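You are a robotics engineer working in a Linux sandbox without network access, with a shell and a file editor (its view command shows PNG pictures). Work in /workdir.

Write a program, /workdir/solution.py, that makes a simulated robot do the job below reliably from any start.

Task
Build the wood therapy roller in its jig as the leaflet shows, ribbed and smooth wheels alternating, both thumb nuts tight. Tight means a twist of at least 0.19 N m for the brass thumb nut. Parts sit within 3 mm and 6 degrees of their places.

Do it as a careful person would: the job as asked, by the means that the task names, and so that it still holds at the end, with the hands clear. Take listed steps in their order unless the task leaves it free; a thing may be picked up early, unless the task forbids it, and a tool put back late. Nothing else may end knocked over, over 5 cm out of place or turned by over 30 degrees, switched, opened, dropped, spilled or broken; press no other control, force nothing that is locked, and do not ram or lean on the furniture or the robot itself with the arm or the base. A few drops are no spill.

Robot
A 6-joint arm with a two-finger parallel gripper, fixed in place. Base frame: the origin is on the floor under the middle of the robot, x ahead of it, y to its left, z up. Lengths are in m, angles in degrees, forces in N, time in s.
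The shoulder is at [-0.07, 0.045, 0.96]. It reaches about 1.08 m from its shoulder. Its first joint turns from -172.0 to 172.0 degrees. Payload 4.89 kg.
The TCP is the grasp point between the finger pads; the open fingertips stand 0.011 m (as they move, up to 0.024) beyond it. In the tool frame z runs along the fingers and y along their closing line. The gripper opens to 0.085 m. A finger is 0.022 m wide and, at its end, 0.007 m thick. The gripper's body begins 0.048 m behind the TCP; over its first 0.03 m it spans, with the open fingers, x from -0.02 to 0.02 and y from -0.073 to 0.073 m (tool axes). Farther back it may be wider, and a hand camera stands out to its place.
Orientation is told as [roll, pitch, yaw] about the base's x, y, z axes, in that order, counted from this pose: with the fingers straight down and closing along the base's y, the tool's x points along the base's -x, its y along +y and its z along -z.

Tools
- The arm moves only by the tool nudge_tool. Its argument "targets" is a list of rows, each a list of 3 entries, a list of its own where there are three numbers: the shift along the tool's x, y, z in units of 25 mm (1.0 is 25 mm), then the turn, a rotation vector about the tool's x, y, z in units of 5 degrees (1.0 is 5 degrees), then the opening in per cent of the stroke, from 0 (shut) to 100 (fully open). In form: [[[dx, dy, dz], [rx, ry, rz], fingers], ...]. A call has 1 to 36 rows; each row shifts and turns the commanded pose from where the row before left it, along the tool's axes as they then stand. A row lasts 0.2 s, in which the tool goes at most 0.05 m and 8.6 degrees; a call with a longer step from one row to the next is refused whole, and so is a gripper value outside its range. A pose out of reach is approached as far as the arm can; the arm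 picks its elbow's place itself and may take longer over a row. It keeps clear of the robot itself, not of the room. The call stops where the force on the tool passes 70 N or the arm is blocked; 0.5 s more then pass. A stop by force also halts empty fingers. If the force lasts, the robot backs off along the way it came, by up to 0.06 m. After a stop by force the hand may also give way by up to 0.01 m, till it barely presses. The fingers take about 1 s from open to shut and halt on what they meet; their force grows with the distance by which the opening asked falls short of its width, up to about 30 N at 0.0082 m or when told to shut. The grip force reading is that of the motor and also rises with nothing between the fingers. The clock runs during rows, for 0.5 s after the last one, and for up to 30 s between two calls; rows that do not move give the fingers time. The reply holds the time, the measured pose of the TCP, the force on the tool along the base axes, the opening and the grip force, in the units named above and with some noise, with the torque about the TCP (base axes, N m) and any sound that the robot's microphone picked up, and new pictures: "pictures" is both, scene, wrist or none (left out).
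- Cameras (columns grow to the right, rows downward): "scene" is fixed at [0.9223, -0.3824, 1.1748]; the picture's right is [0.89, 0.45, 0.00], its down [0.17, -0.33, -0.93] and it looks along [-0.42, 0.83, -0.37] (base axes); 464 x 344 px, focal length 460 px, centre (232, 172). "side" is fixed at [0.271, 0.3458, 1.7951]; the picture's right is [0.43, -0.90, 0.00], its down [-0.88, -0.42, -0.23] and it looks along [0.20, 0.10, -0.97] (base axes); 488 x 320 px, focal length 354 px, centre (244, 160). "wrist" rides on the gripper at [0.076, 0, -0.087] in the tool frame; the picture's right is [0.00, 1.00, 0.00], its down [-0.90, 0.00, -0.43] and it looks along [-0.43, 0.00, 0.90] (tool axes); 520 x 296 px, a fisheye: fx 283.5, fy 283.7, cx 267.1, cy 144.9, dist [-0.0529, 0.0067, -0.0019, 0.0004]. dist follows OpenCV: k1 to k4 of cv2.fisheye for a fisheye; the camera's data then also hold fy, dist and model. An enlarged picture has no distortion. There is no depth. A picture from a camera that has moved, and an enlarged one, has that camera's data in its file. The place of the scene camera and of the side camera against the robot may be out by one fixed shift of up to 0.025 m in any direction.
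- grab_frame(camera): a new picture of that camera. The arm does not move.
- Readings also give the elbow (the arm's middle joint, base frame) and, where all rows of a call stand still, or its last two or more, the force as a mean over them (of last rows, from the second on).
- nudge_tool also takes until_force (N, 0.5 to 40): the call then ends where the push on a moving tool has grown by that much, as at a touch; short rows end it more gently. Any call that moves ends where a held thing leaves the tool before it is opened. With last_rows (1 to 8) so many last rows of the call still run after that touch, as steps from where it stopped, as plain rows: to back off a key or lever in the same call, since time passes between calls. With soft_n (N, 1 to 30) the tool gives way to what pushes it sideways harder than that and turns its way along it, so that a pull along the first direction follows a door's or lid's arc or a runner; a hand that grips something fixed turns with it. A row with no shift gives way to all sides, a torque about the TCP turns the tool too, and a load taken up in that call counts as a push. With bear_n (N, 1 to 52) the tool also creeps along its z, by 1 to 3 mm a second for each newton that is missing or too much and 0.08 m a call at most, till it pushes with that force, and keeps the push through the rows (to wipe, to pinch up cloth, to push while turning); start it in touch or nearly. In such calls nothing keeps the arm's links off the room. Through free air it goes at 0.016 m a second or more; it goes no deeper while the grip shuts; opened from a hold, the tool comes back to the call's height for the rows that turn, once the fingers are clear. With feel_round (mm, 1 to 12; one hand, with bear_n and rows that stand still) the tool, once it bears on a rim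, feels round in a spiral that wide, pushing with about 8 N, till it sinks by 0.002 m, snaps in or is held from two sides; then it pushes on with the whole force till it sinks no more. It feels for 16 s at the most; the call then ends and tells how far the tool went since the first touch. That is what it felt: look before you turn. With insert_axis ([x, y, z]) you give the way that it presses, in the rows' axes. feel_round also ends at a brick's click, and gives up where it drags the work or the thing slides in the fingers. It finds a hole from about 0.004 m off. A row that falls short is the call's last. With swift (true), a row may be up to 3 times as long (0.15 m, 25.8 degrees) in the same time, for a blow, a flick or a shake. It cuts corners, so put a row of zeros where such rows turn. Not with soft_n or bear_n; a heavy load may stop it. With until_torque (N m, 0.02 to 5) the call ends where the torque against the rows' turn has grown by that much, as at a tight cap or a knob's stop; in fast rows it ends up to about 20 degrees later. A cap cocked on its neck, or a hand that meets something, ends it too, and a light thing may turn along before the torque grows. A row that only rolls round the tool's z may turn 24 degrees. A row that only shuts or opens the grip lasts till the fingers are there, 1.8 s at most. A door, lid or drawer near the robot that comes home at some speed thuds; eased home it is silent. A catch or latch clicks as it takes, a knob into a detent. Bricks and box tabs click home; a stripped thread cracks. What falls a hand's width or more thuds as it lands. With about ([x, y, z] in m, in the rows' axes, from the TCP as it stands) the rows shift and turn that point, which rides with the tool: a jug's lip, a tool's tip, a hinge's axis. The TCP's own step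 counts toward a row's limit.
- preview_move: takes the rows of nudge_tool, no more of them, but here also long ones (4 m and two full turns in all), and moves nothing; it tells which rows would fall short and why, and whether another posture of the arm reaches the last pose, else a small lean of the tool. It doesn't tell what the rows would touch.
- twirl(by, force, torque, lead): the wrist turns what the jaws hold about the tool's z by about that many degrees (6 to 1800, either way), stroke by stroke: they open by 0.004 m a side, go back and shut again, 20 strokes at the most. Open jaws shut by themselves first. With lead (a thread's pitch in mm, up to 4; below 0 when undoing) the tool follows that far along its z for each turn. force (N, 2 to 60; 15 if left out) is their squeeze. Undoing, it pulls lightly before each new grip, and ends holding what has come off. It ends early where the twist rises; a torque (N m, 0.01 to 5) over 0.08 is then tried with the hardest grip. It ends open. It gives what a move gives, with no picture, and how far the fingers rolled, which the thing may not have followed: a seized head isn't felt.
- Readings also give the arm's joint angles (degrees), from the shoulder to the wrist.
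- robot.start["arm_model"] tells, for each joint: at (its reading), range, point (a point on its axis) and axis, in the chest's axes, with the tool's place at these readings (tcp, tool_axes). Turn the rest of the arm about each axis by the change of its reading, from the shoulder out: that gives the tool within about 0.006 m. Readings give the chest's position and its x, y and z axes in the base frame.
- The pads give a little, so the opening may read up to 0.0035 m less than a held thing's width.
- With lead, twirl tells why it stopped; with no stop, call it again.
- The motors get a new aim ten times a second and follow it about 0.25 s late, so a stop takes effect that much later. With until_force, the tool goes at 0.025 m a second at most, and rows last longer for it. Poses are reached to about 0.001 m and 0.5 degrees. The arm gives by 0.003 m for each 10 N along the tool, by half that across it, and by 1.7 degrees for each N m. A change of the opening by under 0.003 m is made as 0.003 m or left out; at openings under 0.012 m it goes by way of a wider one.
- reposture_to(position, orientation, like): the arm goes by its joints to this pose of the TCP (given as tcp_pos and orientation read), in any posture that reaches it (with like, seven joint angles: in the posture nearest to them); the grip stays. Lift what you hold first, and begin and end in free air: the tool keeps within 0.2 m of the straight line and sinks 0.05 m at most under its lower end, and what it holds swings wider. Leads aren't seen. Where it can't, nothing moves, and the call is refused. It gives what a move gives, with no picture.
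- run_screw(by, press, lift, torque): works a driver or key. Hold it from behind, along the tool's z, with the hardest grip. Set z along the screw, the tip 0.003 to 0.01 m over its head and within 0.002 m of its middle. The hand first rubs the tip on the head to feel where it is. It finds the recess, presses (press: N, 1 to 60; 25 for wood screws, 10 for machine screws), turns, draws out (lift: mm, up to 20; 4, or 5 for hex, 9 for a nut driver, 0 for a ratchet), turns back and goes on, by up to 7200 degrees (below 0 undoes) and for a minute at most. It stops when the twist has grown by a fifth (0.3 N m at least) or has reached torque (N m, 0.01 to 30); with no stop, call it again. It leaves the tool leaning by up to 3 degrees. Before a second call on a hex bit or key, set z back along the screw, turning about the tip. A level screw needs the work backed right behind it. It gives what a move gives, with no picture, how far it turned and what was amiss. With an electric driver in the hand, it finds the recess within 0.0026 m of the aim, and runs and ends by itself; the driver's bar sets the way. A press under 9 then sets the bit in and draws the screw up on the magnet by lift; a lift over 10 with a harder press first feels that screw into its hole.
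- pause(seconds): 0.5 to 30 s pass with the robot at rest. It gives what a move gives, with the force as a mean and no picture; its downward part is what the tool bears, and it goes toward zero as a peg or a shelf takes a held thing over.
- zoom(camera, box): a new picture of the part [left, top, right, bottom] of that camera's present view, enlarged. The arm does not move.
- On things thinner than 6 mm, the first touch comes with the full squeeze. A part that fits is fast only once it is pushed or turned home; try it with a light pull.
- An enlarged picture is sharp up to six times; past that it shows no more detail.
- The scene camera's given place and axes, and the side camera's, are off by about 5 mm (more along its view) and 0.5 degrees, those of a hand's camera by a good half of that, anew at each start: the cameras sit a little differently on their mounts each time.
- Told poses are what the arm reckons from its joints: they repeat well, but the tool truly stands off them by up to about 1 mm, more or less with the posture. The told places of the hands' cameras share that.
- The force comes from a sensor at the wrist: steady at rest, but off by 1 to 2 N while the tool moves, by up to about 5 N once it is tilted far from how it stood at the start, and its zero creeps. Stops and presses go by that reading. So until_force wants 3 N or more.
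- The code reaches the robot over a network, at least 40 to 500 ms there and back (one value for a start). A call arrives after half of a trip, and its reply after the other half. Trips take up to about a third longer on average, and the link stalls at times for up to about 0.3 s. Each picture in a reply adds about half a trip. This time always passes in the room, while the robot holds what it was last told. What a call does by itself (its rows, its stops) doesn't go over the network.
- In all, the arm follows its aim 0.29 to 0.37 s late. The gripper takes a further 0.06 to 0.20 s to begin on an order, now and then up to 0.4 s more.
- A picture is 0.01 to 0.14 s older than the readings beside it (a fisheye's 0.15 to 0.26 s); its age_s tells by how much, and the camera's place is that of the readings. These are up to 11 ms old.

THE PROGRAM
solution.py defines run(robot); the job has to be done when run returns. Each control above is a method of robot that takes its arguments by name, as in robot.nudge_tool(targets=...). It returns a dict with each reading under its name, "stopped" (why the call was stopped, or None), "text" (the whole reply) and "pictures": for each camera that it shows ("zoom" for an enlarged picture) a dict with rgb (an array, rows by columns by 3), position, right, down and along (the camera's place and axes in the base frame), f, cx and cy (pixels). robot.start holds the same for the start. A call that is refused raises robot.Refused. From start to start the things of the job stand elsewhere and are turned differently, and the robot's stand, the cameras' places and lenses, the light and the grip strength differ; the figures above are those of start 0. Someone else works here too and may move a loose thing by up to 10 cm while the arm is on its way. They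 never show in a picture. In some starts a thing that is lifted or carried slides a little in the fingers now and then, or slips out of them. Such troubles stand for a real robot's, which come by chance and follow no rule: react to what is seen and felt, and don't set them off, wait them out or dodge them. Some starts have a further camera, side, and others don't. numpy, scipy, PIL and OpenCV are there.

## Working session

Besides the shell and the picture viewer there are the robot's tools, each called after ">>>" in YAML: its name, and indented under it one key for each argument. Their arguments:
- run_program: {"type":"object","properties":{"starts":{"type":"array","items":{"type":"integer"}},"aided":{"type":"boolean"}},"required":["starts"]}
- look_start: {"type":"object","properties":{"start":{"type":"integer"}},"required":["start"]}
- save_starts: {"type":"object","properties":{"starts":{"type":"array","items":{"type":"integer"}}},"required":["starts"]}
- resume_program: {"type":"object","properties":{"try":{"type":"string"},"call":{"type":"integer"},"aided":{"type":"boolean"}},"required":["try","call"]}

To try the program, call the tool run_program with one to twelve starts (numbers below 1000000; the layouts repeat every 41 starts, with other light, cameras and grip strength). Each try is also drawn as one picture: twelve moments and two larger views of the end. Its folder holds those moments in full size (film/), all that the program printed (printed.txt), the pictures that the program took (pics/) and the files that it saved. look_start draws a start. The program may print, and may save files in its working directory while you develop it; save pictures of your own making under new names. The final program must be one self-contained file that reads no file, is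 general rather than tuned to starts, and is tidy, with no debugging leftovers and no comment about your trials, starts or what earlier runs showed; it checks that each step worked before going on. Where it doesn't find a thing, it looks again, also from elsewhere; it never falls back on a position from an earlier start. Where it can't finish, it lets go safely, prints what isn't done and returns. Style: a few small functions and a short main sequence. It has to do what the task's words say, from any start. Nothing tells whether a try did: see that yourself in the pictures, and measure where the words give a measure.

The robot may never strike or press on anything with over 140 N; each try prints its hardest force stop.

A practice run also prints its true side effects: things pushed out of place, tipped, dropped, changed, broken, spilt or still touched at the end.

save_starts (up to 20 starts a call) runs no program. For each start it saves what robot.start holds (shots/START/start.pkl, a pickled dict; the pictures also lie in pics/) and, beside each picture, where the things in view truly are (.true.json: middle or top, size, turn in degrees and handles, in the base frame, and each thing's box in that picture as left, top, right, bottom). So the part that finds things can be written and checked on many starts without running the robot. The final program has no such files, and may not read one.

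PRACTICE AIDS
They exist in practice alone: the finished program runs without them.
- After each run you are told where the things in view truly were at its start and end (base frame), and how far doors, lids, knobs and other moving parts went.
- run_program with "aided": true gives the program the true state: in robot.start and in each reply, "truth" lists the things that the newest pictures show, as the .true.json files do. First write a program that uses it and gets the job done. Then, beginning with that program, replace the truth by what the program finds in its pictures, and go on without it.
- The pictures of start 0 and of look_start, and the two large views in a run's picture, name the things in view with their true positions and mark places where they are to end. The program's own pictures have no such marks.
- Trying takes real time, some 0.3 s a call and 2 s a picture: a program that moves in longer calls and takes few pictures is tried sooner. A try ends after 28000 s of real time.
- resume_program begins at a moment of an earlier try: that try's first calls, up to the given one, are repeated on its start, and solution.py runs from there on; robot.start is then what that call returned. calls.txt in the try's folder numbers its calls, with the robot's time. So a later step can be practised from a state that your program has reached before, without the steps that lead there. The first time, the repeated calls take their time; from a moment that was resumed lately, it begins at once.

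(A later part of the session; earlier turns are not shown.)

```bash
cd /workdir && cat src/d_arm.py
```

```text
# ---------------------------------------------------------------- the arm

CLEAR = 0.92        # with the TCP this high, the hand and what it carries pass over the rods
STROKE = 0.085


def hand(position, yaw, lean=0.0):
    """A pose of the tool: fingers down, leaning toward the heading yaw, the camera behind them."""
    return changed(placed(position, yaw), [0, 0, 0, 0, np.radians(180 - lean), 0])


class Arm:
    """Moves the tool between poses and takes pictures; held is a carried part's pose in the tool."""

    def __init__(self, robot):
        self.robot, self.opening, self.mounting = robot, STROKE, np.zeros(6)
        self.held, self.held_width = None, 0.0
        self.losses = []        # where the tool was each time a part slipped out
        self.read(robot.start)
        self.pivot = np.array([*robot.start["arm_model"]["point"][0][:2], 0.0])
        self.lens = robot.start["pictures"]["wrist"]
        self.eye = inv(self.tool) @ camera_pose(self.lens)

    def read(self, reply):
        self.reply, self.width = reply, reply["grip_width"]
        self.tool = placed(reply["tcp_pos"])
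        self.tool[:3, :3] = Rotation.from_euler("xyz", reply["orientation"], degrees=True).as_matrix() * [-1, 1, -1]
        if self.held is not None and self.width < self.held_width - 0.007:
            self.held = None
            self.losses.append(self.tool)
            raise Failed("it slipped out of the fingers")

    def azimuth(self, pose):
        x, y, _ = pose[:3, 3] - self.pivot
        return np.degrees(np.arctan2(y, x))

    def distance(self, pose):
        return norm((pose[:3, 3] - self.pivot)[:2])

    def outward(self, pose, by):
        return placed(by * heading(self.azimuth(pose))) @ pose

    def row(self, shift=(0, 0, 0), turn=(0, 0, 0)):
        return [[float(v) / 0.025 for v in shift], [float(v) / 5 for v in turn], 100 * self.opening / STROKE]

    def path(self, start, goal, step=0.04, turn=7.5):
        """Rows from pose to pose that begin and end gently and keep the last joint within its range."""
        yaws = [nearest(yaw_of(pose) + 180, self.azimuth(pose) - 9) for pose in (start, goal)]
        leans = Rotation.from_matrix([(placed(0, -yaw) @ pose)[:3, :3] for yaw, pose in zip(yaws, (start, goal))])
        shift = goal[:3, 3] - start[:3, 3]
        angle = abs(yaws[1] - yaws[0]) + np.degrees((leans[0].inv() * leans[1]).magnitude())
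        count = int(np.ceil(max(norm(shift) / step, angle / turn, 0.1)))
        shares = [1.0] if count == 1 else [*(np.arange(count) + 0.5) / count, 1.0]
        rows, last = [], start
        for share, lean in zip(shares, Slerp([0, 1], leans)(shares).as_matrix()):
            pose = placed(start[:3, 3] + share * shift, yaws[0] + share * (yaws[1] - yaws[0]))
            pose[:3, :3] = pose[:3, :3] @ lean
            delta, last = inv(last) @ pose, pose
            rows.append(self.row(delta[:3, 3], Rotation.from_matrix(delta[:3, :3]).as_rotvec(degrees=True)))
        return rows

    def reaches(self, pose):
        if self.distance(pose) < 0.85:
            return True
        rows = self.path(self.tool, self.outward(pose, -0.1), 1, 90)
        rows += self.path(self.outward(pose, -0.1), self.outward(pose, 0.002), 1, 90)
        return "every row is in reach" in self.robot.preview_move(targets=rows)["text"]

    def leaning(self, pose):
        """The pose, leaned outward about the fingertips as far as it takes to be within reach."""
        tips = placed(carry(pose, [0, 0, 0.024]), self.azimuth(pose))
        for lean in (0, 1.5, 3, 5, 8, 12, 18):
            leaned = changed(tips, [0, 0, 0, 0, -np.radians(lean), 0]) @ inv(tips) @ pose
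            if self.reaches(leaned):
                return leaned
        raise Failed("a place is out of reach")

    def move(self, *goals, step=0.04, **options):
        """Goes through these poses; tells whether it got there without a stop."""
        rows = [row for start, goal in zip((self.tool, *goals), goals) for row in self.path(start, goal, step)]
        rows.append(self.row())
        for first in range(0, len(rows), 36):
            self.read(self.robot.nudge_tool(targets=rows[first:first + 36], **options))
            if self.reply["stopped"]:
                return False
        return True

    def ease(self, goal, force=5):
        """Goes slowly and stops at a touch; tells whether it got there."""
        return self.move(goal, step=0.01, until_force=force)

    def above(self, pose):
        """The pose drawn back along the fingers until they are clear of everything."""
        return self.leaning(changed(pose, [0, 0, max(CLEAR - pose[2, 3], 0) / pose[2, 2], 0, 0, 0]))

    def travel(self, goal, opening=None):
        """Goes up, across and down; empty fingers take the opening once they are up."""
        way = [self.above(goal), goal] if goal[2, 3] < CLEAR else [goal]
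        arrived = self.tool[2, 3] > CLEAR - 0.005 or self.move(self.above(self.tool))
        self.opening = self.opening if opening is None else opening
        if not (arrived and self.move(*way)):
            raise Failed("the arm met something on its way")

    def grip(self, opening):
        self.held, self.opening = None, min(opening, STROKE)
        self.read(self.robot.nudge_tool(targets=[self.row()]))

    def shot(self, reply):
        picture = next(iter(reply["pictures"].values()))
        return Shot(picture, self.mounting, camera_pose(picture) @ inv(self.eye), self.width)

    def snap(self):
        return self.shot(self.robot.grab_frame(camera="wrist"))

    def zoom(self, point, radius):
        camera = changed(self.tool @ self.eye, self.mounting)
        size = np.array(self.lens["rgb"].shape[1::-1])
        middle = np.clip(project(self.lens, camera, point), 20, size - 20)
        half = min(self.lens["f"] * radius / norm(point - camera[:3, 3]), 145)
        box = np.clip([middle - half, middle + half], 0, size).astype(int).ravel().tolist()
        return self.shot(self.robot.zoom(camera="wrist", box=box))

    def view(self, point, radius, yaw, height=CLEAR, angle=18):
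        """Goes to look down at a point, at this angle from the vertical, and takes a close picture."""
        back = (height - self.eye[2, 3] - point[2]) * np.tan(np.radians(angle)) - self.eye[0, 3]
        place = [point[0], point[1], height] - back * heading(yaw)
        pose = hand(place, yaw)
        while not self.reaches(pose):
            pose = self.outward(pose, -0.015)
        self.travel(pose, STROKE)
        return self.zoom(point, radius)
```

```bash
cd /workdir && cat src/e_job.py
```

```text
# ---------------------------------------------------------------- finding parts

@dataclass(frozen=True)
class Kind:
    name: str
    coarse: object      # its shape for a search from afar
    shape: object       # its shape from close by
    whole: object       # a shape that also tells how it leans
    middle: float       # the height that a close picture of it is aimed at
    radius: float       # how much such a picture has to show
    width: float        # between the fingers
    hold: float         # where the pads press, above its underside
    beyond: float       # how far the fingertips reach past that
    round: bool = True


FRAME = Kind("frame", wooden_base_shape, frame_shape, frame_shape, 0.04, 0.125, 0.060, 0.092, 0.014, round=False)
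BAR = Kind("side bar", bar_shape, bar_shape, bar_shape, BAR_HEIGHT, 0.125, BAR_WIDTH, 0.007, 0.0045, round=False)
RIBBED = Kind("ribbed wheel", wheel_shape, bore_shape, whole_ribbed_shape, WHEEL_HEIGHT, 0.06, 0.0432, 0.010, 0.006)
SMOOTH = Kind("smooth wheel", wheel_shape, smooth_shape, whole_smooth_shape, WHEEL_HEIGHT, 0.06, 0.0428, 0.010, 0.006)
NUT = Kind("thumb nut", nut_shape, nut_shape, whole_nut_shape, NUT_HEIGHT, 0.05, 0.0255, 0.0075, 0.005)

AREA = (0.65, 0.45), 0.5        # the middle and half the side of the square that is searched
FLAT = 0.05, 0.05               # the spread in tilt of a part that lies on its underside
PROPPED = TRAY + 0.005          # a leaning wheel or nut is handled like an upright one at this height


class Cell:
    """The arm and what is known about the bench."""

    def __init__(self, robot):
        self.arm = Arm(robot)
        self.views, self.stock, self.surveys = [], {}, 0
        self.jig = self.frame = None
        self.wooden = 0.0       # the warmth of colour that tells wood from a tray in this light
        self.origin = None      # where the part that was taken last lay
        self.tries = []         # where the hand has gone for a part
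        self.blocked = []       # where the camera was each time the hand could not come down


def survey(cell, thorough=False):
    """Takes new pictures of the whole bench, each time from somewhat different places."""
    arm = cell.arm
    shift = (0, 8, -8)[cell.surveys % 3]
    stations = sorted([(60, 0.54), (48, 0.70), (30, 0.54), (18, 0.68)], reverse=arm.azimuth(arm.tool) > 40)
    cell.views, cell.stock, cell.surveys = [], {}, cell.surveys + 1
    for azimuth, distance in stations:
        arm.travel(hand(arm.pivot + distance * heading(azimuth + shift) + 1.08 * UP, azimuth + shift), STROKE)
        cell.views.append(arm.snap())
    if thorough and cell.frame is not None:     # look round the roller as well, and where parts have fallen
        cell.views += [arm.view(np.array([*place[:2, 3], BENCH]), 0.2, arm.azimuth(place) + turn, 1.0, 12)
                       for place in (cell.jig, *arm.losses) for turn in (-110, 110)]
        for shot in cell.views:
            shot.hide(cell.frame, (-0.1, 0.1), (-0.02, 0.02), (0, 0.11))


def over_jig(cell, point, margin=0.0):
    x, y, _ = carry(inv(cell.jig), point)
    return abs(x) < 0.11 + margin and abs(y) < 0.025 + margin


def rim_colours(jig, shot):
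    rim = carry(jig, [[x, y, JIG_RIM] for x in np.linspace(-0.1, 0.1, 21) for y in (-0.027, 0.027)])
    return shot.colour_at(rim)[shot.sees(rim)]


def ways_round(kind, pose):
    return [pose, pose @ placed(0, 180)] if kind is FRAME else [pose]


def tilts(pose):
    """The spread in tilt of a part: next to none where it lies flat, more where it leans on something."""
    return FLAT if tilt_of(pose) < 0.5 else (2, 2)


def long_parts(views, kind, doubt):
    """Scored poses of the frame or the bar: flat on its tray or, with doubt, anywhere and leaning."""
    scans, rolls, spread, reach = [(kind.coarse, TRAY)], [0], (4, 4, 2, *FLAT, 2), 0.005
    if doubt:
        scans = product((kind.coarse, base_shape), (BENCH, TRAY_RIM + 0.004 * doubt))
        rolls, spread, reach = np.radians([0, 8, -8, 16, -16]), (10, 10, 10, 5, 8, 3), 0.012
    found = []
    for shape, floor in scans:
        for _, seed in scan(views, shape, floor, *AREA, 0.002, range(0, 180, 2), 8, 0.015):
            guesses = [changed(way, [0, 0, 0, roll, 0, 0]) for way in ways_round(kind, seed) for roll in rolls]
            pose, _ = best_fit(views, kind.shape, guesses, spread, reach)
            found.append(fit(views, kind.shape, pose, spread, 0.004)[::-1])
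    return found


def tries_at(cell, pose):
    return sum(norm((place - pose)[:2, 3]) < 0.012 for place in cell.tries)


def round_parts(cell, kind, doubt):
    """Scored poses of wheels or nuts, each only once: lying flat or, with doubt, leaning as well."""
    step, floor = 0.001 if kind is NUT else 0.0015, TRAY - 0.001
    found = scan(cell.views, kind.coarse, floor, *AREA, step, count=16, apart=0.018)
    if doubt:       # one that leans stands higher, and may show its face to one view alone
        higher = scan(cell.views, kind.coarse, PROPPED, *AREA, step, count=16, apart=0.018)
        for place, shot in product(cell.arm.losses, cell.views):
            higher += scan([shot], kind.coarse, PROPPED, place[:2, 3], 0.15, step, count=10, apart=0.018)
        found += [(score, raised(pose, floor - PROPPED)) for score, pose in higher]
    return [(score, pose) for score, pose in found
            if not any(rival > score and norm((other - pose)[:2, 3]) < 0.015 for rival, other in found)]


def candidates(cell, kind, doubt):
    """Where the survey shows this kind of part, the best place first; with doubt, less clear ones too."""
    found = round_parts(cell, kind, doubt) if kind.round else long_parts(cell.views, kind, doubt)
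    found.sort(key=lambda item: -item[0])
    least = (0.6 if kind.coarse is wheel_shape else 0.5) - 0.05 * doubt
    poses = [pose for score, pose in found if score > least and cell.arm.distance(pose) < 1.1
             and (kind is FRAME or not over_jig(cell, pose[:3, 3]))]
    if kind.coarse is not wheel_shape:
        return poses[:2 + 2 * doubt]
    poses = [pose for pose in poses if doubt > 1 or (paleness(cell.views, pose) > 4.92) == (kind is RIBBED)]
    return poses if doubt else sorted(poses, key=lambda pose: (tries_at(cell, pose), cell.arm.distance(pose)))


def match(kind, shot, guess):
    """The part's pose in a close picture, near a guess; None if it is not there."""
    if kind.round:
        found = scan([shot], kind.shape, guess[2, 3], guess[:2, 3], 0.036, 0.0008 if kind is SMOOTH else 0.0004)
        pose, quality = best_fit([shot], kind.shape, [guess, *(p for _, p in found)], (2, 2, 2, *FLAT, 0.01), 0.002)
    else:
        pose, quality = best_fit([shot], kind.shape, ways_round(kind, guess), (4, 4, 2, *tilts(guess), 2), 0.005)
    return pose if quality > (0.6 if kind is NUT else 0.5) else None


def outline_share(kind, shot, pose):
    """How much of the whole outline of such a part shows at this pose."""
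    seeds = [pose @ placed(0, yaw) for yaw in (0, 7.5, 15)]
    return best_fit([shot], kind.whole, seeds, (1, 1, 2, 1, 1, 8), 0.002)[1]


def is_kind(kind, shot, pose):
    """Whether a round part is of this kind. A wheel's outline has to show, and votes with its ribs and shade."""
    if pose is None or kind is NUT:
        return pose is not None
    shares = {other: outline_share(other, shot, pose) for other in (RIBBED, SMOOTH)}
    votes = [shares[RIBBED] > shares[SMOOTH] - 0.07, ribbing([shot], pose) > 0.025, paleness([shot], pose) > 4.62]
    return shares[kind] > 0.56 and (sum(votes) > 1) == (kind is RIBBED)


def leaning_pose(kind, shot, guess, flat):
    """The pose of a round part that leans on something; None unless that fits better than its flat pose."""
    pivot = placed(kind.shape()[0, 2] * UP)
    places = [placed([*guess[:2, 3], PROPPED])]
    places += [place for _, place in scan([shot], kind.shape, PROPPED, guess[:2, 3], 0.036, 0.0006, count=2, apart=0.01)
               if norm((place - guess)[:2, 3]) < 0.018][:1]
    seeds = [changed(place @ pivot @ placed(0, yaw), [0, 0, 0, np.radians(tilt), 0, 0]) @ inv(pivot)
             for place, tilt, yaw in product(places, (18, 40), range(0, 360, 50))]
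    pose, quality = best_fit([shot], kind.whole, seeds, (3, 3, 1, 15, 15, 8), 0.003)
    if flat is not None and norm((flat - guess)[:2, 3]) < 0.018 and outline_share(kind, shot, flat) > quality - 0.08:
        return None
    return pose if quality > 0.68 and tilt_of(pose) > 10 else None


def propped(kind, pose):
    return kind.round and pose[2, 3] > PROPPED - 0.001


def round_pose(cell, kind, shot, guess):
    """The pose at which the hand is to take a wheel or a nut in a close picture; None if it is not there."""
    pose = match(kind, shot, guess)
    leaning = leaning_pose(kind, shot, guess, pose) if kind is not NUT or cell.arm.losses else None
    if is_kind(kind, shot, leaning):
        downhill = np.degrees(np.arctan2(leaning[1, 2], leaning[0, 2]))
        return placed([*carry(leaning, kind.hold * UP)[:2], PROPPED], downhill)
    if not is_kind(kind, shot, pose):
        return None
    if pose[2, 3] > PROPPED and tries_at(cell, pose):       # on top of a tray's rim
        return placed([*pose[:2, 3], PROPPED], cell.arm.azimuth(pose))
    ground = shot.colour_at(ring(pose, kind.middle / 2, kind.width / 2 + 0.008))
    pose[2, 3] = BENCH if np.median(warmth(ground)) > cell.wooden else TRAY
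    return fit([shot], kind.shape, pose, (3, 3, 0.1, *FLAT, 0.01))[0]


def inspect(cell, kind, guess):
    """Looks closely from above; gives the part's pose, or None if it is not there, and the picture."""
    height, angle = (CLEAR, 12) if kind.round else (CLEAR + 0.04, 22)
    shot = cell.arm.view(carry(guess, kind.middle * UP), kind.radius, grip_yaws(cell, kind, guess)[0], height, angle)
    return round_pose(cell, kind, shot, guess) if kind.round else match(kind, shot, guess), shot


def locate(cell, kind):
    for doubt in (0, 0, 1, 1, 2):
        if kind not in cell.stock:
            cell.stock[kind] = candidates(cell, kind, doubt)
        while cell.stock[kind]:
            pose, shot = inspect(cell, kind, cell.stock[kind][0])
            if pose is not None:
                return pose, shot
            cell.stock[kind].pop(0)
        survey(cell, thorough=True)
    raise Hopeless(f"no {kind.name} is to be seen")


def find_jig(cell):
    """Finds the jig; the first time, the camera's mounting and colours are calibrated on it too."""
    arm = cell.arm
    for _ in range(3):
        survey(cell)
        for _, guess in scan(cell.views, jig_shape, BENCH, *AREA, 0.002, range(0, 180, 2), 2):
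            middle, ahead = carry(guess, JIG_RIM * UP), arm.azimuth(guess)
            shots = [arm.view(middle, 0.13, ahead + turn, CLEAR if turn else 0.96) for turn in (-90, 0, 90)]
            mounting = np.zeros(6) if cell.jig is None else None
            pose, quality = fit(cell.views + shots, jig_shape, guess, (5, 5, 0.01, 0.01, 0.01, 3), 0.008, mounting)
            if quality > 0.45:
                if cell.jig is None:
                    arm.mounting = mounting
                    cell.wooden = np.median(warmth(np.vstack([rim_colours(pose, shot) for shot in shots]))) + 0.135
                cell.jig = pose
                return
    raise Hopeless("the jig is not to be seen")


def jig_in_place(cell, shot):
    return fit([shot], jig_shape, cell.jig, (0.7, 0.7, 0.3, *FLAT, 0.3), 0.0015)[1] > 0.22


def frame_views(cell, turns=(-60, 60)):
    yaw = nearest(yaw_of(cell.jig), cell.arm.azimuth(cell.jig), 180)
    return [cell.arm.view(carry(cell.jig, 0.105 * UP), 0.11, yaw + turn, 0.98) for turn in turns]


def measure_frame(cell):
    """Measures the frame from both sides, and checks that it stands in the jig.

    The first time, its handle tells which way round it stands; later only the rods' tips show.
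    """
    shape, guesses = uprights_shape, ways_round(FRAME, raised(cell.jig, JIG_FLOOR))
    if cell.frame is not None:
        shape, guesses = tips_shape, [max(guesses, key=lambda guess: guess[:3, 0] @ cell.frame[:3, 0])]
    pose, quality = best_fit(frame_views(cell), shape, guesses, (2, 2, 2, 1, 1, 1), 0.003)
    if quality < 0.4 or abs(pose[2, 3] - BENCH - JIG_FLOOR) > 0.003 or tilt_of(pose) > 2:
        raise Failed("the frame does not stand in the jig")
    cell.frame = placed([*carry(pose, 0.11 * UP)[:2], pose[2, 3]], yaw_of(pose))


# ---------------------------------------------------------------- taking and placing parts

def grip_yaws(cell, kind, pose):
    """The yaws at which the hand can take the part, the easiest first."""
    ahead = cell.arm.azimuth(pose)
    if not kind.round:
        return [nearest(yaw_of(pose) + 90 * (kind is FRAME), ahead, 180)]
    yaws = ahead + np.arange(-170, 161, 10)
    if propped(kind, pose):     # only by its level diameter
        yaws = [yaw for yaw in yaws if abs(nearest(yaw - yaw_of(pose), 0, 180)) <= 10]
    return sorted(yaws, key=lambda yaw: (hindered(cell, gripping(kind, pose, yaw)), abs(yaw - ahead)))


def hindered(cell, tool):
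    """Whether the gripper's body or its camera would meet the frame, or something met before."""
    body = carry(tool, [[0, 0.06, -0.05], [0, -0.06, -0.05], cell.arm.eye[:3, 3]])
    return (any(over_jig(cell, point, 0.015) for point in body)
            or any(norm(place - body[2, :2]) < 0.04 for place in cell.blocked))


def gripping(kind, pose, yaw, lean=0):
    """The pose of the tool at which its pads hold the part."""
    shift = [-0.011 * np.sin(np.radians(lean)), 0, kind.beyond - finger_length(kind.width)]
    return pose @ changed(hand(kind.hold * UP, yaw - yaw_of(pose), lean), [*shift, 0, 0, 0])


def over_rim(kind, pose):
    """How much higher the hand has to take a part for its fingertips to pass over a tray's rim."""
    return max(TRAY_RIM + 0.001 - (pose[2, 3] + kind.hold - kind.beyond), 0)


def plan_grasp(cell, kind, pose, shot):
    """The yaw with most room for the hand, and the most upright pose of the tool that reaches."""
    arm = cell.arm
    yaws = np.array(grip_yaws(cell, kind, pose))
    costs = astride = np.zeros(len(yaws))
    if kind.round:
        astride = off_ground([shot], pose, yaws, kind.width / 2 + np.array([0.005, 0.016]), TRAY_RIM, cell.wooden)
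        costs = (clutter([shot], pose, kind.width, yaws) + 60 * astride
                 + np.abs(yaws - arm.azimuth(pose)) * (0.01 if arm.distance(pose) < 0.9 else 0.1)
                 + [100 * hindered(cell, gripping(kind, pose, yaw)) for yaw in yaws])
        if pose[2, 3] < TRAY - 0.002:       # on the bench, the leaflet's stand may be in the way
            costs += 30 * sum(off_ground(cell.views, pose, yaws, (0.04, 0.08), z, cell.wooden) for z in (0.78, 0.82))
    for k in np.argsort(costs):
        for lean in range(0, 43, 6):
            tool = raised(gripping(kind, pose, yaws[k], lean), over_rim(kind, pose) * (astride[k] > 0.1))
            if arm.reaches(raised(tool, 0.05)):
                return yaws[k], tool
    raise Failed(f"the {kind.name} is out of reach")


def come_down(cell, goal, yaw):
    arm = cell.arm
    if not arm.ease(goal) and arm.tool[2, 3] > goal[2, 3] + 0.003:
        cell.blocked.append((hand(goal[:3, 3], yaw) @ arm.eye)[:2, 3])
        raise Failed("the hand met something beside a part")


def look_again(arm, kind, pose, shot):
    """Measures a part once more, from just above it."""
    closer = arm.zoom(carry(pose, kind.middle * UP), kind.radius)
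    seen = match(kind, closer, pose)
    if seen is None or norm(seen[:3, 3] - pose[:3, 3]) > 0.006:
        raise Failed(f"the {kind.name} has been moved")
    spread = (3, 3, 0.1, *FLAT, 0.01) if kind.round else (3, 3, 3, *tilts(pose), 1)
    return fit([shot, closer], kind.shape, pose, spread)[0]


def grasp(cell, kind, pose, shot, yaw, tool):
    """Takes a part that has just been inspected, and lifts it a little."""
    arm, axis, leans = cell.arm, pose[:3, 2], propped(kind, pose)
    arm.travel(arm.above(placed(0.05 * axis) @ tool), kind.width + 0.014)
    come_down(cell, placed(0.05 * axis) @ tool, yaw)
    seen = pose if leans else look_again(arm, kind, pose, shot)
    tool = seen @ inv(pose) @ tool
    come_down(cell, placed(0.015 * axis) @ tool, yaw)
    come_down(cell, tool, yaw)
    arm.grip(0)
    if 0.0018 < arm.width - kind.width < 0.008:     # a tray's rim is between the fingers too
        arm.grip(kind.width + 0.014)
        arm.ease(raised(tool, over_rim(kind, pose)))
        arm.grip(0)
    if not -0.005 < arm.width - kind.width < 0.0018:
        raise Failed(f"the fingers missed the {kind.name}")
    cell.origin = placed(seen[:3, 3], yaw) if kind.round else seen
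    arm.held, arm.held_width = inv(arm.tool) @ cell.origin, arm.width
    arm.held[1, 3] = 0
    if not leans:
        measure_held(arm, kind, (1, 1, 0.2, *FLAT, 0.01 if kind.round else 1))
    arm.move(raised(arm.tool, 0.03), step=0.015)


def measure_held(arm, kind, spread, slides=(0,)):
    """Measures how the part sits in the fingers, and tells how far along them it has slid."""
    shot = arm.zoom(carry(arm.tool @ arm.held, kind.middle * UP), 0.04 if kind.round else kind.radius)
    known = shot.tool @ arm.held
    pose, _ = best_fit([shot], kind.shape, [raised(known, slide) for slide in slides], spread, 0.003)
    arm.held = inv(shot.tool) @ pose
    return abs(pose[2, 3] - known[2, 3])


def release(arm):
    arm.grip(arm.held_width + 0.013)
    arm.move(raised(arm.tool, 0.025), arm.above(raised(arm.tool, 0.025)))


def set_down(arm, pose):
    arm.travel(raised(pose, 0.03) @ inv(arm.held))
    arm.ease(raised(pose, -0.006) @ inv(arm.held))
    release(arm)


def free_spot(cell, near):
    """Of the places on the trays that parts were taken from, an empty one within easy reach."""
    arm = cell.arm
    survey(cell)
    spots = [placed(place[:3, 3], arm.azimuth(place)) for place in cell.tries
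             if arm.distance(place) < 0.87 and abs(place[2, 3] - TRAY) < 0.002]
    if not spots:
        raise Failed("there is no free spot on the trays")
    return min(spots, key=lambda spot: clutter(cell.views, spot, 0.03, (0, 60, 120)).sum()
               + 10 * norm(spot[:3, 3] - near[:3, 3]))


def fetch(cell, kind):
    """Takes a part. A round one that leans, lies far out or gave trouble is first laid on a free spot."""
    for moves in range(4):
        pose, shot = locate(cell, kind)
        stubborn = not moves and tries_at(cell, pose) > 1
        cell.tries.append(pose)
        yaw, tool = plan_grasp(cell, kind, pose, shot)
        if not (kind.round and (stubborn or propped(kind, pose) or tool[2, 2] > -0.999)):
            return grasp(cell, kind, pose, shot, yaw, tool)
        spot = free_spot(cell, pose)
        cell.stock[kind] = [spot, pose]
        grasp(cell, kind, pose, shot, yaw, tool)
        set_down(cell.arm, spot)
    raise Failed(f"the {kind.name} cannot be laid flat within reach")


def facing_out(arm, target):
    """The target, turned end for end if the hand comes to it more easily that way."""
    tool = target @ inv(arm.held)
    return target if abs(nearest(yaw_of(tool) + 180 - arm.azimuth(tool), 0)) <= 90 else target @ placed(0, 180)


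def lower(cell, kind, target, entry, step=0.002):
    """Lowers the held part into its place, which it meets at the height entry above it.

    Where it lands on an edge, it is lifted and tried a step to the side.
    """
    arm = cell.arm
    target = facing_out(arm, target)

    def aim(height, aside=0):
        return arm.leaning(target @ placed(aside + height * UP) @ inv(arm.held))

    arm.travel(aim(entry + 0.02))
    if kind is not BAR and not jig_in_place(cell, arm.snap()):      # the bar hides the jig
        raise Failed("the jig has been moved")
    spread = (0.05, 1, 5, *FLAT, 0.01) if kind.round else (4, 4, 6, 2, 2, 2)
    for aside in [0, 0, *(step * heading(yaw) for yaw in (90, 270, 0, 180, 45, 225, 135, 315))]:
        if measure_held(arm, kind, spread, (0, -0.004, 0.004)) > (0.0024 if kind is NUT else 0.006):
            raise Failed(f"the {kind.name} has slid in the fingers")
        for _ in range(3):
            arm.ease(aim(entry + 0.004, aside))
            if norm((carry(inv(target), (arm.tool @ arm.held)[:3, 3]) - aside)[:2]) < min(step / 2, 0.0006):
                break
        arm.ease(aim(-0.003, aside), 6)
        if (arm.tool @ arm.held)[2, 3] < target[2, 3] + max(0.003, entry - 0.024):
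            return
        arm.move(raised(arm.tool, 0.004))
    raise Failed(f"the {kind.name} does not go into its place")


def bring(cell, kind, *place):
    """Fetches a part and lowers it. One that slips out over the jig may well fall into its place."""
    fetch(cell, kind)
    try:
        lower(cell, kind, *place)
    except Failed:
        if cell.arm.held is not None or not over_jig(cell, cell.arm.tool[:3, 3]):
            raise
    cell.stock[kind].pop(0)


# ---------------------------------------------------------------- the steps

def seat_frame(cell):
    bring(cell, FRAME, raised(cell.jig, JIG_FLOOR), JIG_RIM - JIG_FLOOR, 0.001)
    release(cell.arm)
    measure_frame(cell)


def wheel_on_top(cell, shot, kind, seat):
    """Whether the top of a stack is a wheel of this kind's shade, judged against the jig's white rim."""
    shade = paleness([shot], seat) - np.percentile(rim_colours(cell.jig, shot).mean(-1), 70)
    covered = (warmth(shot.colour_at(ring(seat, 0.019, 0.017))) > cell.wooden).mean()
    return shade > -0.9 and covered > 0.88 if kind is RIBBED else shade < -0.65


def thread_wheel(cell, layer, rod):
    arm, kind = cell.arm, RIBBED if (layer + rod) % 2 else SMOOTH
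    height = BAR_HEIGHT + layer * WHEEL_HEIGHT
    lowest = max(height, ROD_TOP[rod] - 0.062)      # any lower, and the rod would meet the gripper's body
    bring(cell, kind, cell.frame @ placed([ROD_X[rod], 0, lowest]), ROD_TOP[rod] - lowest)
    release(arm)
    shot = arm.zoom(carry(cell.frame, 0.1 * UP), 0.11)
    frame, quality = fit([shot], tips_shape, cell.frame, (1, 1, 0.1, *FLAT, 0.4), 0.0015)
    cell.frame = frame if quality > 0.4 else cell.frame
    seat = cell.frame @ placed([ROD_X[rod], 0, height])
    if not (wheel_on_top(cell, shot, kind, seat) or any(wheel_on_top(cell, s, kind, seat) for s in frame_views(cell))):
        raise Failed(f"the {kind.name} is not on its rod")


def lay_bar(cell):
    seat = raised(cell.frame, HANDLE_TOP)
    bring(cell, BAR, seat, ROD_TOP[0] - HANDLE_TOP)
    release(cell.arm)
    bar, quality = fit(frame_views(cell), bar_shape, seat, (2, 2, 3, 1, 1, 1), 0.004)
    if quality < 0.3 or bar[2, 3] > seat[2, 3] + 0.003:
        raise Failed("the side bar does not lie on the rods")


def nut_on(shots, stud):
    """The pose of the nut on this stud; None if there is none."""
    seat = raised(stud, NUT_SEAT)
    guesses = [guess for height in (0, 0.004, 0.008)
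               for _, guess in scan(shots, nut_shape, seat[2, 3] + height, seat[:2, 3], 0.02, 0.0004)]
    nut, quality = best_fit(shots, nut_shape, [seat, *guesses], (1, 1, 3, *FLAT, 0.01), 0.002)
    return nut if quality > 0.6 and norm((nut - seat)[:2, 3]) < 0.005 else None


def stud_views(arm, stud):
    return [arm.view(carry(stud, ROD_TOP[0] * UP), 0.03, arm.azimuth(stud) + turn) for turn in (70, -70)]


def run_down(arm, stud):
    """Turns the nut that sits on the stud until it is tight."""
    arm.held = None
    for _ in range(9):
        if nut_on([arm.zoom(carry(stud, ROD_TOP[0] * UP), 0.04)], stud) is None:
            raise Failed("the thumb nut is not on its stud")
        arm.read(arm.robot.twirl(by=1800, force=15, torque=0.3, lead=1.0))
        if "rose to the torque" in arm.reply["text"]:
            return
    raise Failed("the thumb nut does not get tight")


def fit_nut(cell, rod):
    arm, stud = cell.arm, cell.frame @ placed([ROD_X[rod], 0, 0])
    shots = stud_views(arm, stud)
    nut = nut_on(shots, stud)
    if nut is None:
        stud, quality = fit(shots, stud_shape, stud, (2, 2, 0.5, *FLAT, 0.01), 0.002)
        if quality < 0.4:
            raise Failed("a stud is not where it was")
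        nut = raised(stud, ROD_TOP[rod] - 0.006)
        bring(cell, NUT, nut, 0.006, 0.0008)
    if arm.held is None:
        tool = arm.leaning(gripping(NUT, nut, arm.azimuth(nut)))
        arm.travel(arm.above(tool), NUT.width + 0.014)
        arm.ease(tool)
    run_down(arm, stud)
    release(arm)
    nut = nut_on(stud_views(arm, stud), stud)
    if nut is None or nut[2, 3] > stud[2, 3] + NUT_SEAT + 0.0025:
        raise Failed("the thumb nut is not down on the side bar")


def let_go(cell):
    """Puts what is held back where it lay, and draws the hand up."""
    arm = cell.arm
    if arm.held is not None:
        set_down(arm, cell.origin)
    else:
        arm.grip(max(arm.opening, arm.width + 0.013))
        arm.move(arm.above(arm.tool))


def recover(cell):
    """Frees the hand, and looks again where everything is."""
    let_go(cell)
    if jig_in_place(cell, cell.arm.view(carry(cell.jig, JIG_RIM * UP), 0.13, cell.arm.azimuth(cell.jig), 0.96)):
        survey(cell)
    else:
        find_jig(cell)
    if cell.frame is not None:
        measure_frame(cell)


def attempt(cell, step, *arguments):
    for tried in range(7):
        try:
            if tried:
                recover(cell)
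            return step(cell, *arguments)
        except Failed as trouble:
            reason = trouble
    raise Hopeless(reason)


def run(robot):
    cell = Cell(robot)
    steps = [("the frame in the jig", seat_frame),
             *((f"wheel {layer + 1} on rod {rod}", thread_wheel, layer, rod)
               for layer in range(4) for rod in (1, 2, 3)),
             ("the side bar", lay_bar), ("the first thumb nut", fit_nut, 0), ("the second thumb nut", fit_nut, 3)]
    try:
        find_jig(cell)
        while steps:
            attempt(cell, *steps[0][1:])
            steps.pop(0)
    except Exception as trouble:        # whatever it is, the hand has to let go safely
        print(f"Stopped, because {trouble}. Not done: {', '.join(step[0] for step in steps)}.")
        with suppress(Failed, robot.Refused):
            let_go(cell)
    with suppress(Failed, robot.Refused):
        cell.arm.move(cell.arm.outward(raised(cell.arm.tool, 0.12), -0.1))
```

```bash
cd /workdir && cat t46.py && echo ------ && cat x14.py && echo ------ && cat x15.py && echo ----- && cat devhook.py && echo ---- && cat rep.py && echo ---- && cat margins.py && cat t48.py
```

```text
from t40 import *
def feats(s,q): return [outline_share(RIBBED,s,q),outline_share(SMOOTH,s,q),ribbing([s],q),paleness([s],q)]
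def two(d):
    s=shot_of(d); kind=RIBBED if d['shape']=='bore_shape' else SMOOTH
    p=match(kind,s,d['guess']); l=leaning_wheel(kind,s,d['guess'],p) if d['true']['tilt']>3 else None; q=l if l is not None else p
    return None if q is None else (d['true']['name'][:6],l is not None,feats(s,q))
def neg(a):
    name,n,bar=a; R=Run(name); s=R.shot(n); out=[]
    for x in ROD_X:
        g=placed([*carry(bar,[x,0,0])[:2],TRAY-0.001])
        if not s.sees(carry(g,[[0,0,0.02]]))[0]: continue
        for kind in (RIBBED,SMOOTH):
            p=match(kind,s,g); l=leaning_wheel(kind,s,g,p)
            for q in (p,l):
                if q is not None: out.append(('bar as '+kind.name[:6],q is l,feats(s,q)))
    return out
if __name__=='__main__':
    A=[]
    for f in sorted(glob.glob('runs/0*/meta.pkl')):
        name=f.split('/')[1]
        if int(name[:3])>=28: A+=[(name,x['n'][0],x['pose']) for x in Run(name).fits if x['who']=='match' and x['shape']=='bar_shape']
    A+=[('032_start40',n,placed([.736,.264,.744],55)) for n in (681,683,794)]
    with Pool(2) as P: R=P.map(two,[d for d in D if d['true']])+sum(P.map(neg,A),[])
    pickle.dump(R,open('tmp/t46.pkl','wb'))
    G={}
    for r in R:
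        if r: G.setdefault(r[:2],[]).append([*r[2],r[2][0]-r[2][1]])
    for k,v in sorted(G.items()):
        v=np.array(v); print(k,len(v))
        for j,n in enumerate(('ribq','smoq','ribbing','pale','diff')): print('    ',n,np.percentile(v[:,j],[0,2,10,50,90,98,100]).round(3).tolist())
------

def rim_point(cell, start, yaw):
    pts=np.array([[*(start[:2]+d*heading(yaw)[:2]),TRAY_RIM] for d in np.arange(0.0,0.4,0.001)])
    w=[]
    for p in pts:
        c=[warmth(s.colour_at(p[None,None]))[0,0] for s in cell.views[:] if s.sees(p[None,None])[0,0]]
        w.append(np.median(c)>cell.wooden if c else True)
    w=np.array(w)
    for i in range(len(w)-60):
        if w[i:i+60].mean()>0.9 and w[i]: return pts[i]
def run(robot):
    global candidates
    cell=Cell(robot); arm=cell.arm; find_jig(cell); attempt(cell,seat_frame)
    rng=np.random.default_rng(int(abs(cell.jig[0,3])*1e7)%100000)
    for kind in (RIBBED,SMOOTH): cell.stock[kind]=candidates(cell,kind,0)
    allw=sorted(cell.stock[RIBBED]+cell.stock[SMOOTH],key=arm.distance)
    mid=np.mean([p[:3,3] for p in allw[:8]],0)
    plan=[]
    for off,yaw in((-0.06,45),(0.0,45),(0.06,45),(-0.02,135),(0.05,135)):
        p=rim_point(cell,mid+off*heading(yaw+90 if yaw==45 else 45),yaw)
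        if p is None: continue
        p=p+rng.uniform(0.004,0.017)*heading(yaw)+0.003*UP
        if min(norm((w[:3,3]-p)[:2]) for w in allw)>0.05: plan.append((p,yaw))
    kinds=[RIBBED,SMOOTH,RIBBED,SMOOTH,RIBBED]; done=0
    for (p,yaw),kind in zip(plan,kinds):
        try:
            fetch(cell,kind); cell.stock[kind].pop(0)
            goal=placed(p,yaw); arm.travel(arm.leaning(raised(goal,0.03)@inv(arm.held))); arm.ease(arm.leaning(goal@inv(arm.held)))
            arm.losses.append(placed(rng.uniform(-0.04,0.04,3))@arm.tool); release(arm); done+=1
        except (Failed,Hopeless) as e: log('TEST skip',e); let_go(cell); break
    keep=cell.stock[RIBBED]+cell.stock[SMOOTH]; _c=candidates
    candidates=lambda c,k,d:[p for p in _c(c,k,d) if min(norm((p-w)[:2,3]) for w in keep)>0.02]
    arm.travel(hand(arm.pivot+0.6*heading(55)+1.05*UP,55),STROKE); arm.snap()
    print('TEST',done,[(x['name'][:6],np.round(np.array(x['centre'])*1e3).astype(int).tolist(),round(x['tilt'])) for x in _T['truth'] if 1<x['tilt']<179 or x['centre'][2]>0.757 and 'frame' not in x['name']])
    survey(cell)
    for layer,rod in [(0,1),(0,2),(0,3),(1,1),(1,2)][:done]:
        try: attempt(cell,thread_wheel,layer,rod)
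        except Hopeless as e: print('hopeless',layer,rod,e); let_go(cell); break
------

def rim_point(cell, start, yaw):
    pts=np.array([[*(start[:2]+d*heading(yaw)[:2]),TRAY_RIM] for d in np.arange(0.0,0.4,0.001)])
    w=[]
    for p in pts:
        c=[warmth(s.colour_at(p[None,None]))[0,0] for s in cell.views[:] if s.sees(p[None,None])[0,0]]
        w.append(np.median(c)>cell.wooden if c else True)
    w=np.array(w)
    for i in range(len(w)-50):
        if w[i:i+50].mean()>0.9 and w[i]: return pts[i]
def run(robot):
    global candidates
    cell=Cell(robot); arm=cell.arm; find_jig(cell); attempt(cell,seat_frame)
    rng=np.random.default_rng(int(abs(cell.jig[0,3])*1e7)%100000)
    survey(cell); home=cell.origin; u=nearest(yaw_of(home),220,180); v=nearest(u+90,130,180)
    nuts=sorted(candidates(cell,NUT,0),key=arm.distance); _c=candidates
    candidates=lambda c,k,d:[p for p in _c(c,k,d) if norm((p-nuts[1])[:2,3])>0.02]
    rims=[(rim_point(cell,home[:3,3],u),u),(rim_point(cell,home[:3,3]+0.06*heading(u),v),v)]
    cell.tries.append(placed([*home[:2,3],TRAY])); cell.stock[NUT]=[nuts[0]]
    fetch(cell,NUT)
    for (p,yaw),d in zip(rims*2,(rng.uniform(-0.014,-0.007),rng.uniform(0.002,0.008),rng.uniform(0.002,0.008),rng.uniform(-0.014,-0.007))):
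        try:
            goal=placed(p+d*heading(yaw)+0.002*UP,nearest(yaw,arm.azimuth(placed(p)),180))
            arm.travel(arm.leaning(raised(goal,0.03)@inv(arm.held))); arm.ease(arm.leaning(goal@inv(arm.held)))
            arm.losses[:]=[placed(rng.uniform(-0.04,0.04,3))@arm.tool]; release(arm)
            log('TEST placed',d); survey(cell)
            attempt(cell,fetch,NUT); arm.move(arm.above(arm.tool)); arm.zoom(carry(arm.tool@arm.held,NUT.middle*UP),0.03)
            print('TEST',round(d*1e3),'held, call',_T['n'])
        except (Failed,Hopeless) as e: print('TEST failed',e); let_go(cell); break
    let_go(cell)
-----


# ================= development hooks
import pickle, time, traceback, inspect as _inspect
np.set_printoptions(precision=2,suppress=True,linewidth=200)
_L=open('log.txt','w'); _FITS=[]; _T={'n':0,'truth':[]}
def log(*a): print(*a,file=_L,flush=True)
def _p(p): return '[%.1f %.1f %.1f y%.1f t%.1f]'%(*(p[:3,3]*1e3),yaw_of(p),tilt_of(p))
class _Robot:
    def __init__(s,r): s._r=r; s.start=r.start; s.Refused=r.Refused
    def __getattr__(s,name):
        def f(**k):
            t0=time.time(); r=getattr(s._r,name)(**k); _T['n']+=1; _T[name]=_T.get(name,0)+time.time()-t0; _T['#'+name]=_T.get('#'+name,0)+1
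            if r.get('truth') and r.get('pictures'): _T['truth']=r['truth']
            for p in (r.get('pictures') or {}).values(): p['n']=_T['n']
            if name=='nudge_tool':
                log('    #%d t%.0f rows%d g%.0f %s -> %s %s w%.1f F%s %s'%(_T['n'],r['clock'],len(k['targets']),k['targets'][-1][2],' '.join(f'{a}={b}' for a,b in k.items() if a!='targets'),(np.array(r['tcp_pos'])*1e3).round(1),r['orientation'],r['grip_width']*1e3,r['force'],(r['stopped'] or '')[:150]),*[l for l in r['text'].split('\n') if any(w in l for w in('sound','heard','short','felt','feel'))])
            elif name in('twirl','pause'): log('    #%d'%_T['n'],name,k,' | '.join(l for l in r['text'].split('\n') if not l.startswith(('chest','elbow','joint'))))
            return r
        return f
def _near(p):
    if not _T['truth']: return ''
    t=min(_T['truth'],key=lambda t:norm(np.array(t['centre'][:2])-p[:2,3])+abs(t['foot_top_z'][0]-p[2,3]))
    return 'true %s d=%s dz=%.1f yaw%.0f tilt%.0f'%(t['name'],((p[:2,3]-t['centre'][:2])*1e3).round(1),(p[2,3]-t['foot_top_z'][0])*1e3,t['yaw'],t['tilt'])
_fit=fit
def fit(shots,shape,pose,spread,reach=0.003,mounting=None):
    p,q=_fit(shots,shape,pose,spread,reach,mounting)
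    who=_inspect.stack(0)[1].function
    who=[f.function for f in _inspect.stack(0)[1:7] if f.function[0]!='<' and f.function!='best_fit'][0]
    if who not in('candidates','leaning_pose','long_parts','outline_share'):
        d=inv(pose)@p
        log('  fit',who,shape.__name__,[s.lens['n'] for s in shots],_p(p),'q%.2f'%q,'step',(d[:3,3]*1e3).round(1),_near(p),*([] if mounting is None else [mounting[:3]*1e3,np.degrees(mounting[3:])]))
        _FITS.append(dict(who=who,shape=shape.__name__,n=[s.lens['n'] for s in shots],prior=pose,spread=spread,reach=reach,pose=p,q=q,truth=_T['truth']))
    return p,q
_SHOTS={}
_init=Shot.__init__
def _shot(s,picture,mounting,tool,width):
    _init(s,picture,mounting,tool,width); _SHOTS[picture['n']]=dict({k:v for k,v in picture.items() if k!='rgb'},tool=tool,width=width,mounting=mounting.copy())
Shot.__init__=_shot
def _wrap(name,show=None):
    f=globals().get(name)
    if f is None: return
    def g(*a,**k):
        if not show: log(name,*[getattr(x,'name',x) for x in a if isinstance(x,(int,Kind))])
        try: r=f(*a,**k)
        except (Failed,Hopeless) as e: log('!! FAILED in',name,':',e); raise
        if show: log('  ',name,show(r))
        return r
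    globals()[name]=g
for _n in 'survey find_jig seat_frame thread_wheel lay_bar fit_nut set_down recover'.split(): _wrap(_n)
_wrap('leaning_pose',lambda r:None if r is None else _p(r)); _wrap('ribbing',lambda r:'%.3f'%r); _wrap('is_kind',lambda r:r); _wrap('outline_share',lambda r:'%.2f'%r); _wrap('nut_on',lambda r:None if r is None else _p(r)); _wrap('wheel_on_top',lambda r:r)
_wrap('candidates',lambda r:[(round(p[0,3]*1e3),round(p[1,3]*1e3)) for p in r])
_pal=paleness
def paleness(shots,w):
    r=_pal(shots,w)
    if len(shots)==1: log('   paleness %.2f'%r)
    return r
_run=run
def run(robot):
    t=time.time()
    try: _run(_Robot(robot))
    except Exception: log(traceback.format_exc()); print(traceback.format_exc()[-600:])
    log({k:round(v) for k,v in _T.items() if k!='truth'},'cpu',time.process_time(),'real',time.time()-t)
    pickle.dump((_SHOTS,_FITS),open('meta.pkl','wb'))
----
import sys,glob,re
for d in sorted(glob.glob(f'/workdir/runs/{sys.argv[1]}*')):
    L=open(d+'/log.txt').read().split('\n'); step=''; out=[]
    for l in L:
        if re.match('(seat|thread|lay|fit_nut)',l): step=l.replace('thread_wheel ','w').replace('fit_','').replace(' ','')
        if l.startswith('!!'): out.append(f'{step}: '+l.split(':',1)[1].strip())
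        if 'Traceback' in l: out.append('CRASH')
        if 'heard' in l: out.append(f'{step}: '+re.search(r'heard: [^|]*',l)[0])
        if l.startswith('set_down'): out.append(f'{step}: set_down')
    tw=[(re.search(r'rolled: (\S+)',l)[1]+('T' if 'rose to' in l else '!' if 'stopped' in l else '')) for l in L if 'twirl {' in l]
    print(d.split('/')[-1],'last',step,'surveys',sum(l=='survey' for l in L),'descents',sum('until_force=6' in l for l in L),tw,re.search(r'real \d+',L[-2])[0] if 'real' in L[-2] else '')
    print('    '+'; '.join(out))
----
import glob,re,sys,numpy as np
V={}
for f in sorted(glob.glob('runs/0*/log.txt')):
    run=f.split('/')[1]
    if int(run[:3])<int(sys.argv[1]): continue
    G={}
    for l in open(f):
        m=re.match(r'  fit (\w+) (\w+) (\[[\d, ]*\]) .* q(\S+) step',l)
        if m: G[m[1],m[2],m[3]]=max(G.get((m[1],m[2],m[3]),0),float(m[4]))
    for (w,s,n),q in G.items(): V.setdefault((w,s),[]).append((q,run[:3]+'_'+run[9:],n))
for k,v in sorted(V.items()):
    v.sort(); print(k,len(v),'med',v[len(v)//2][0],' '.join(f'{q}@{r}{n[:11] if i<2 else ""}' for i,(q,r,n) in enumerate(v[:6])))
from dev import *
ims=[]
for name,ns in (('033_start36',(178,196,232)),('033_start38',(118,154))):
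    R=Run(name)
    for n in ns:
        x=[f for f in R.fits if f['n']==[n]][0]; s=R.shot(n); guess=x['prior']; kind=NUT
        t=[t for t in x['truth'] if 'nut' in t['name']][0]
        pivot=placed(kind.shape()[0,2]*UP)
        places=[placed([*guess[:2,3],PROPPED])]
        places+=[place for _,place in scan([s],kind.shape,PROPPED,guess[:2,3],0.036,0.0006,count=2,apart=0.01) if norm((place-guess)[:2,3])<0.018][:1]
        for tl,sp in (((18,40),(3,3,1,15,15,8)),((20,45),(3,3,3,15,15,8))):
            seeds=[changed(place@pivot@placed(0,yaw),[0,0,0,np.radians(tilt),0,0])@inv(pivot) for place,tilt,yaw in product(places,tl,range(0,360,50))]
            p,q=best_fit([s],kind.whole,seeds,sp,0.003)
            print(name,n,tl,round(q,2),round(tilt_of(p)),(carry(p,0.0075*UP)-t['centre'])*1e3,np.degrees(np.arctan2(p[1,2],p[0,2])).round())
        ims.append(draw(s,kind.whole,p))
mont(ims,'tmp/a.png',5,0.5)
```

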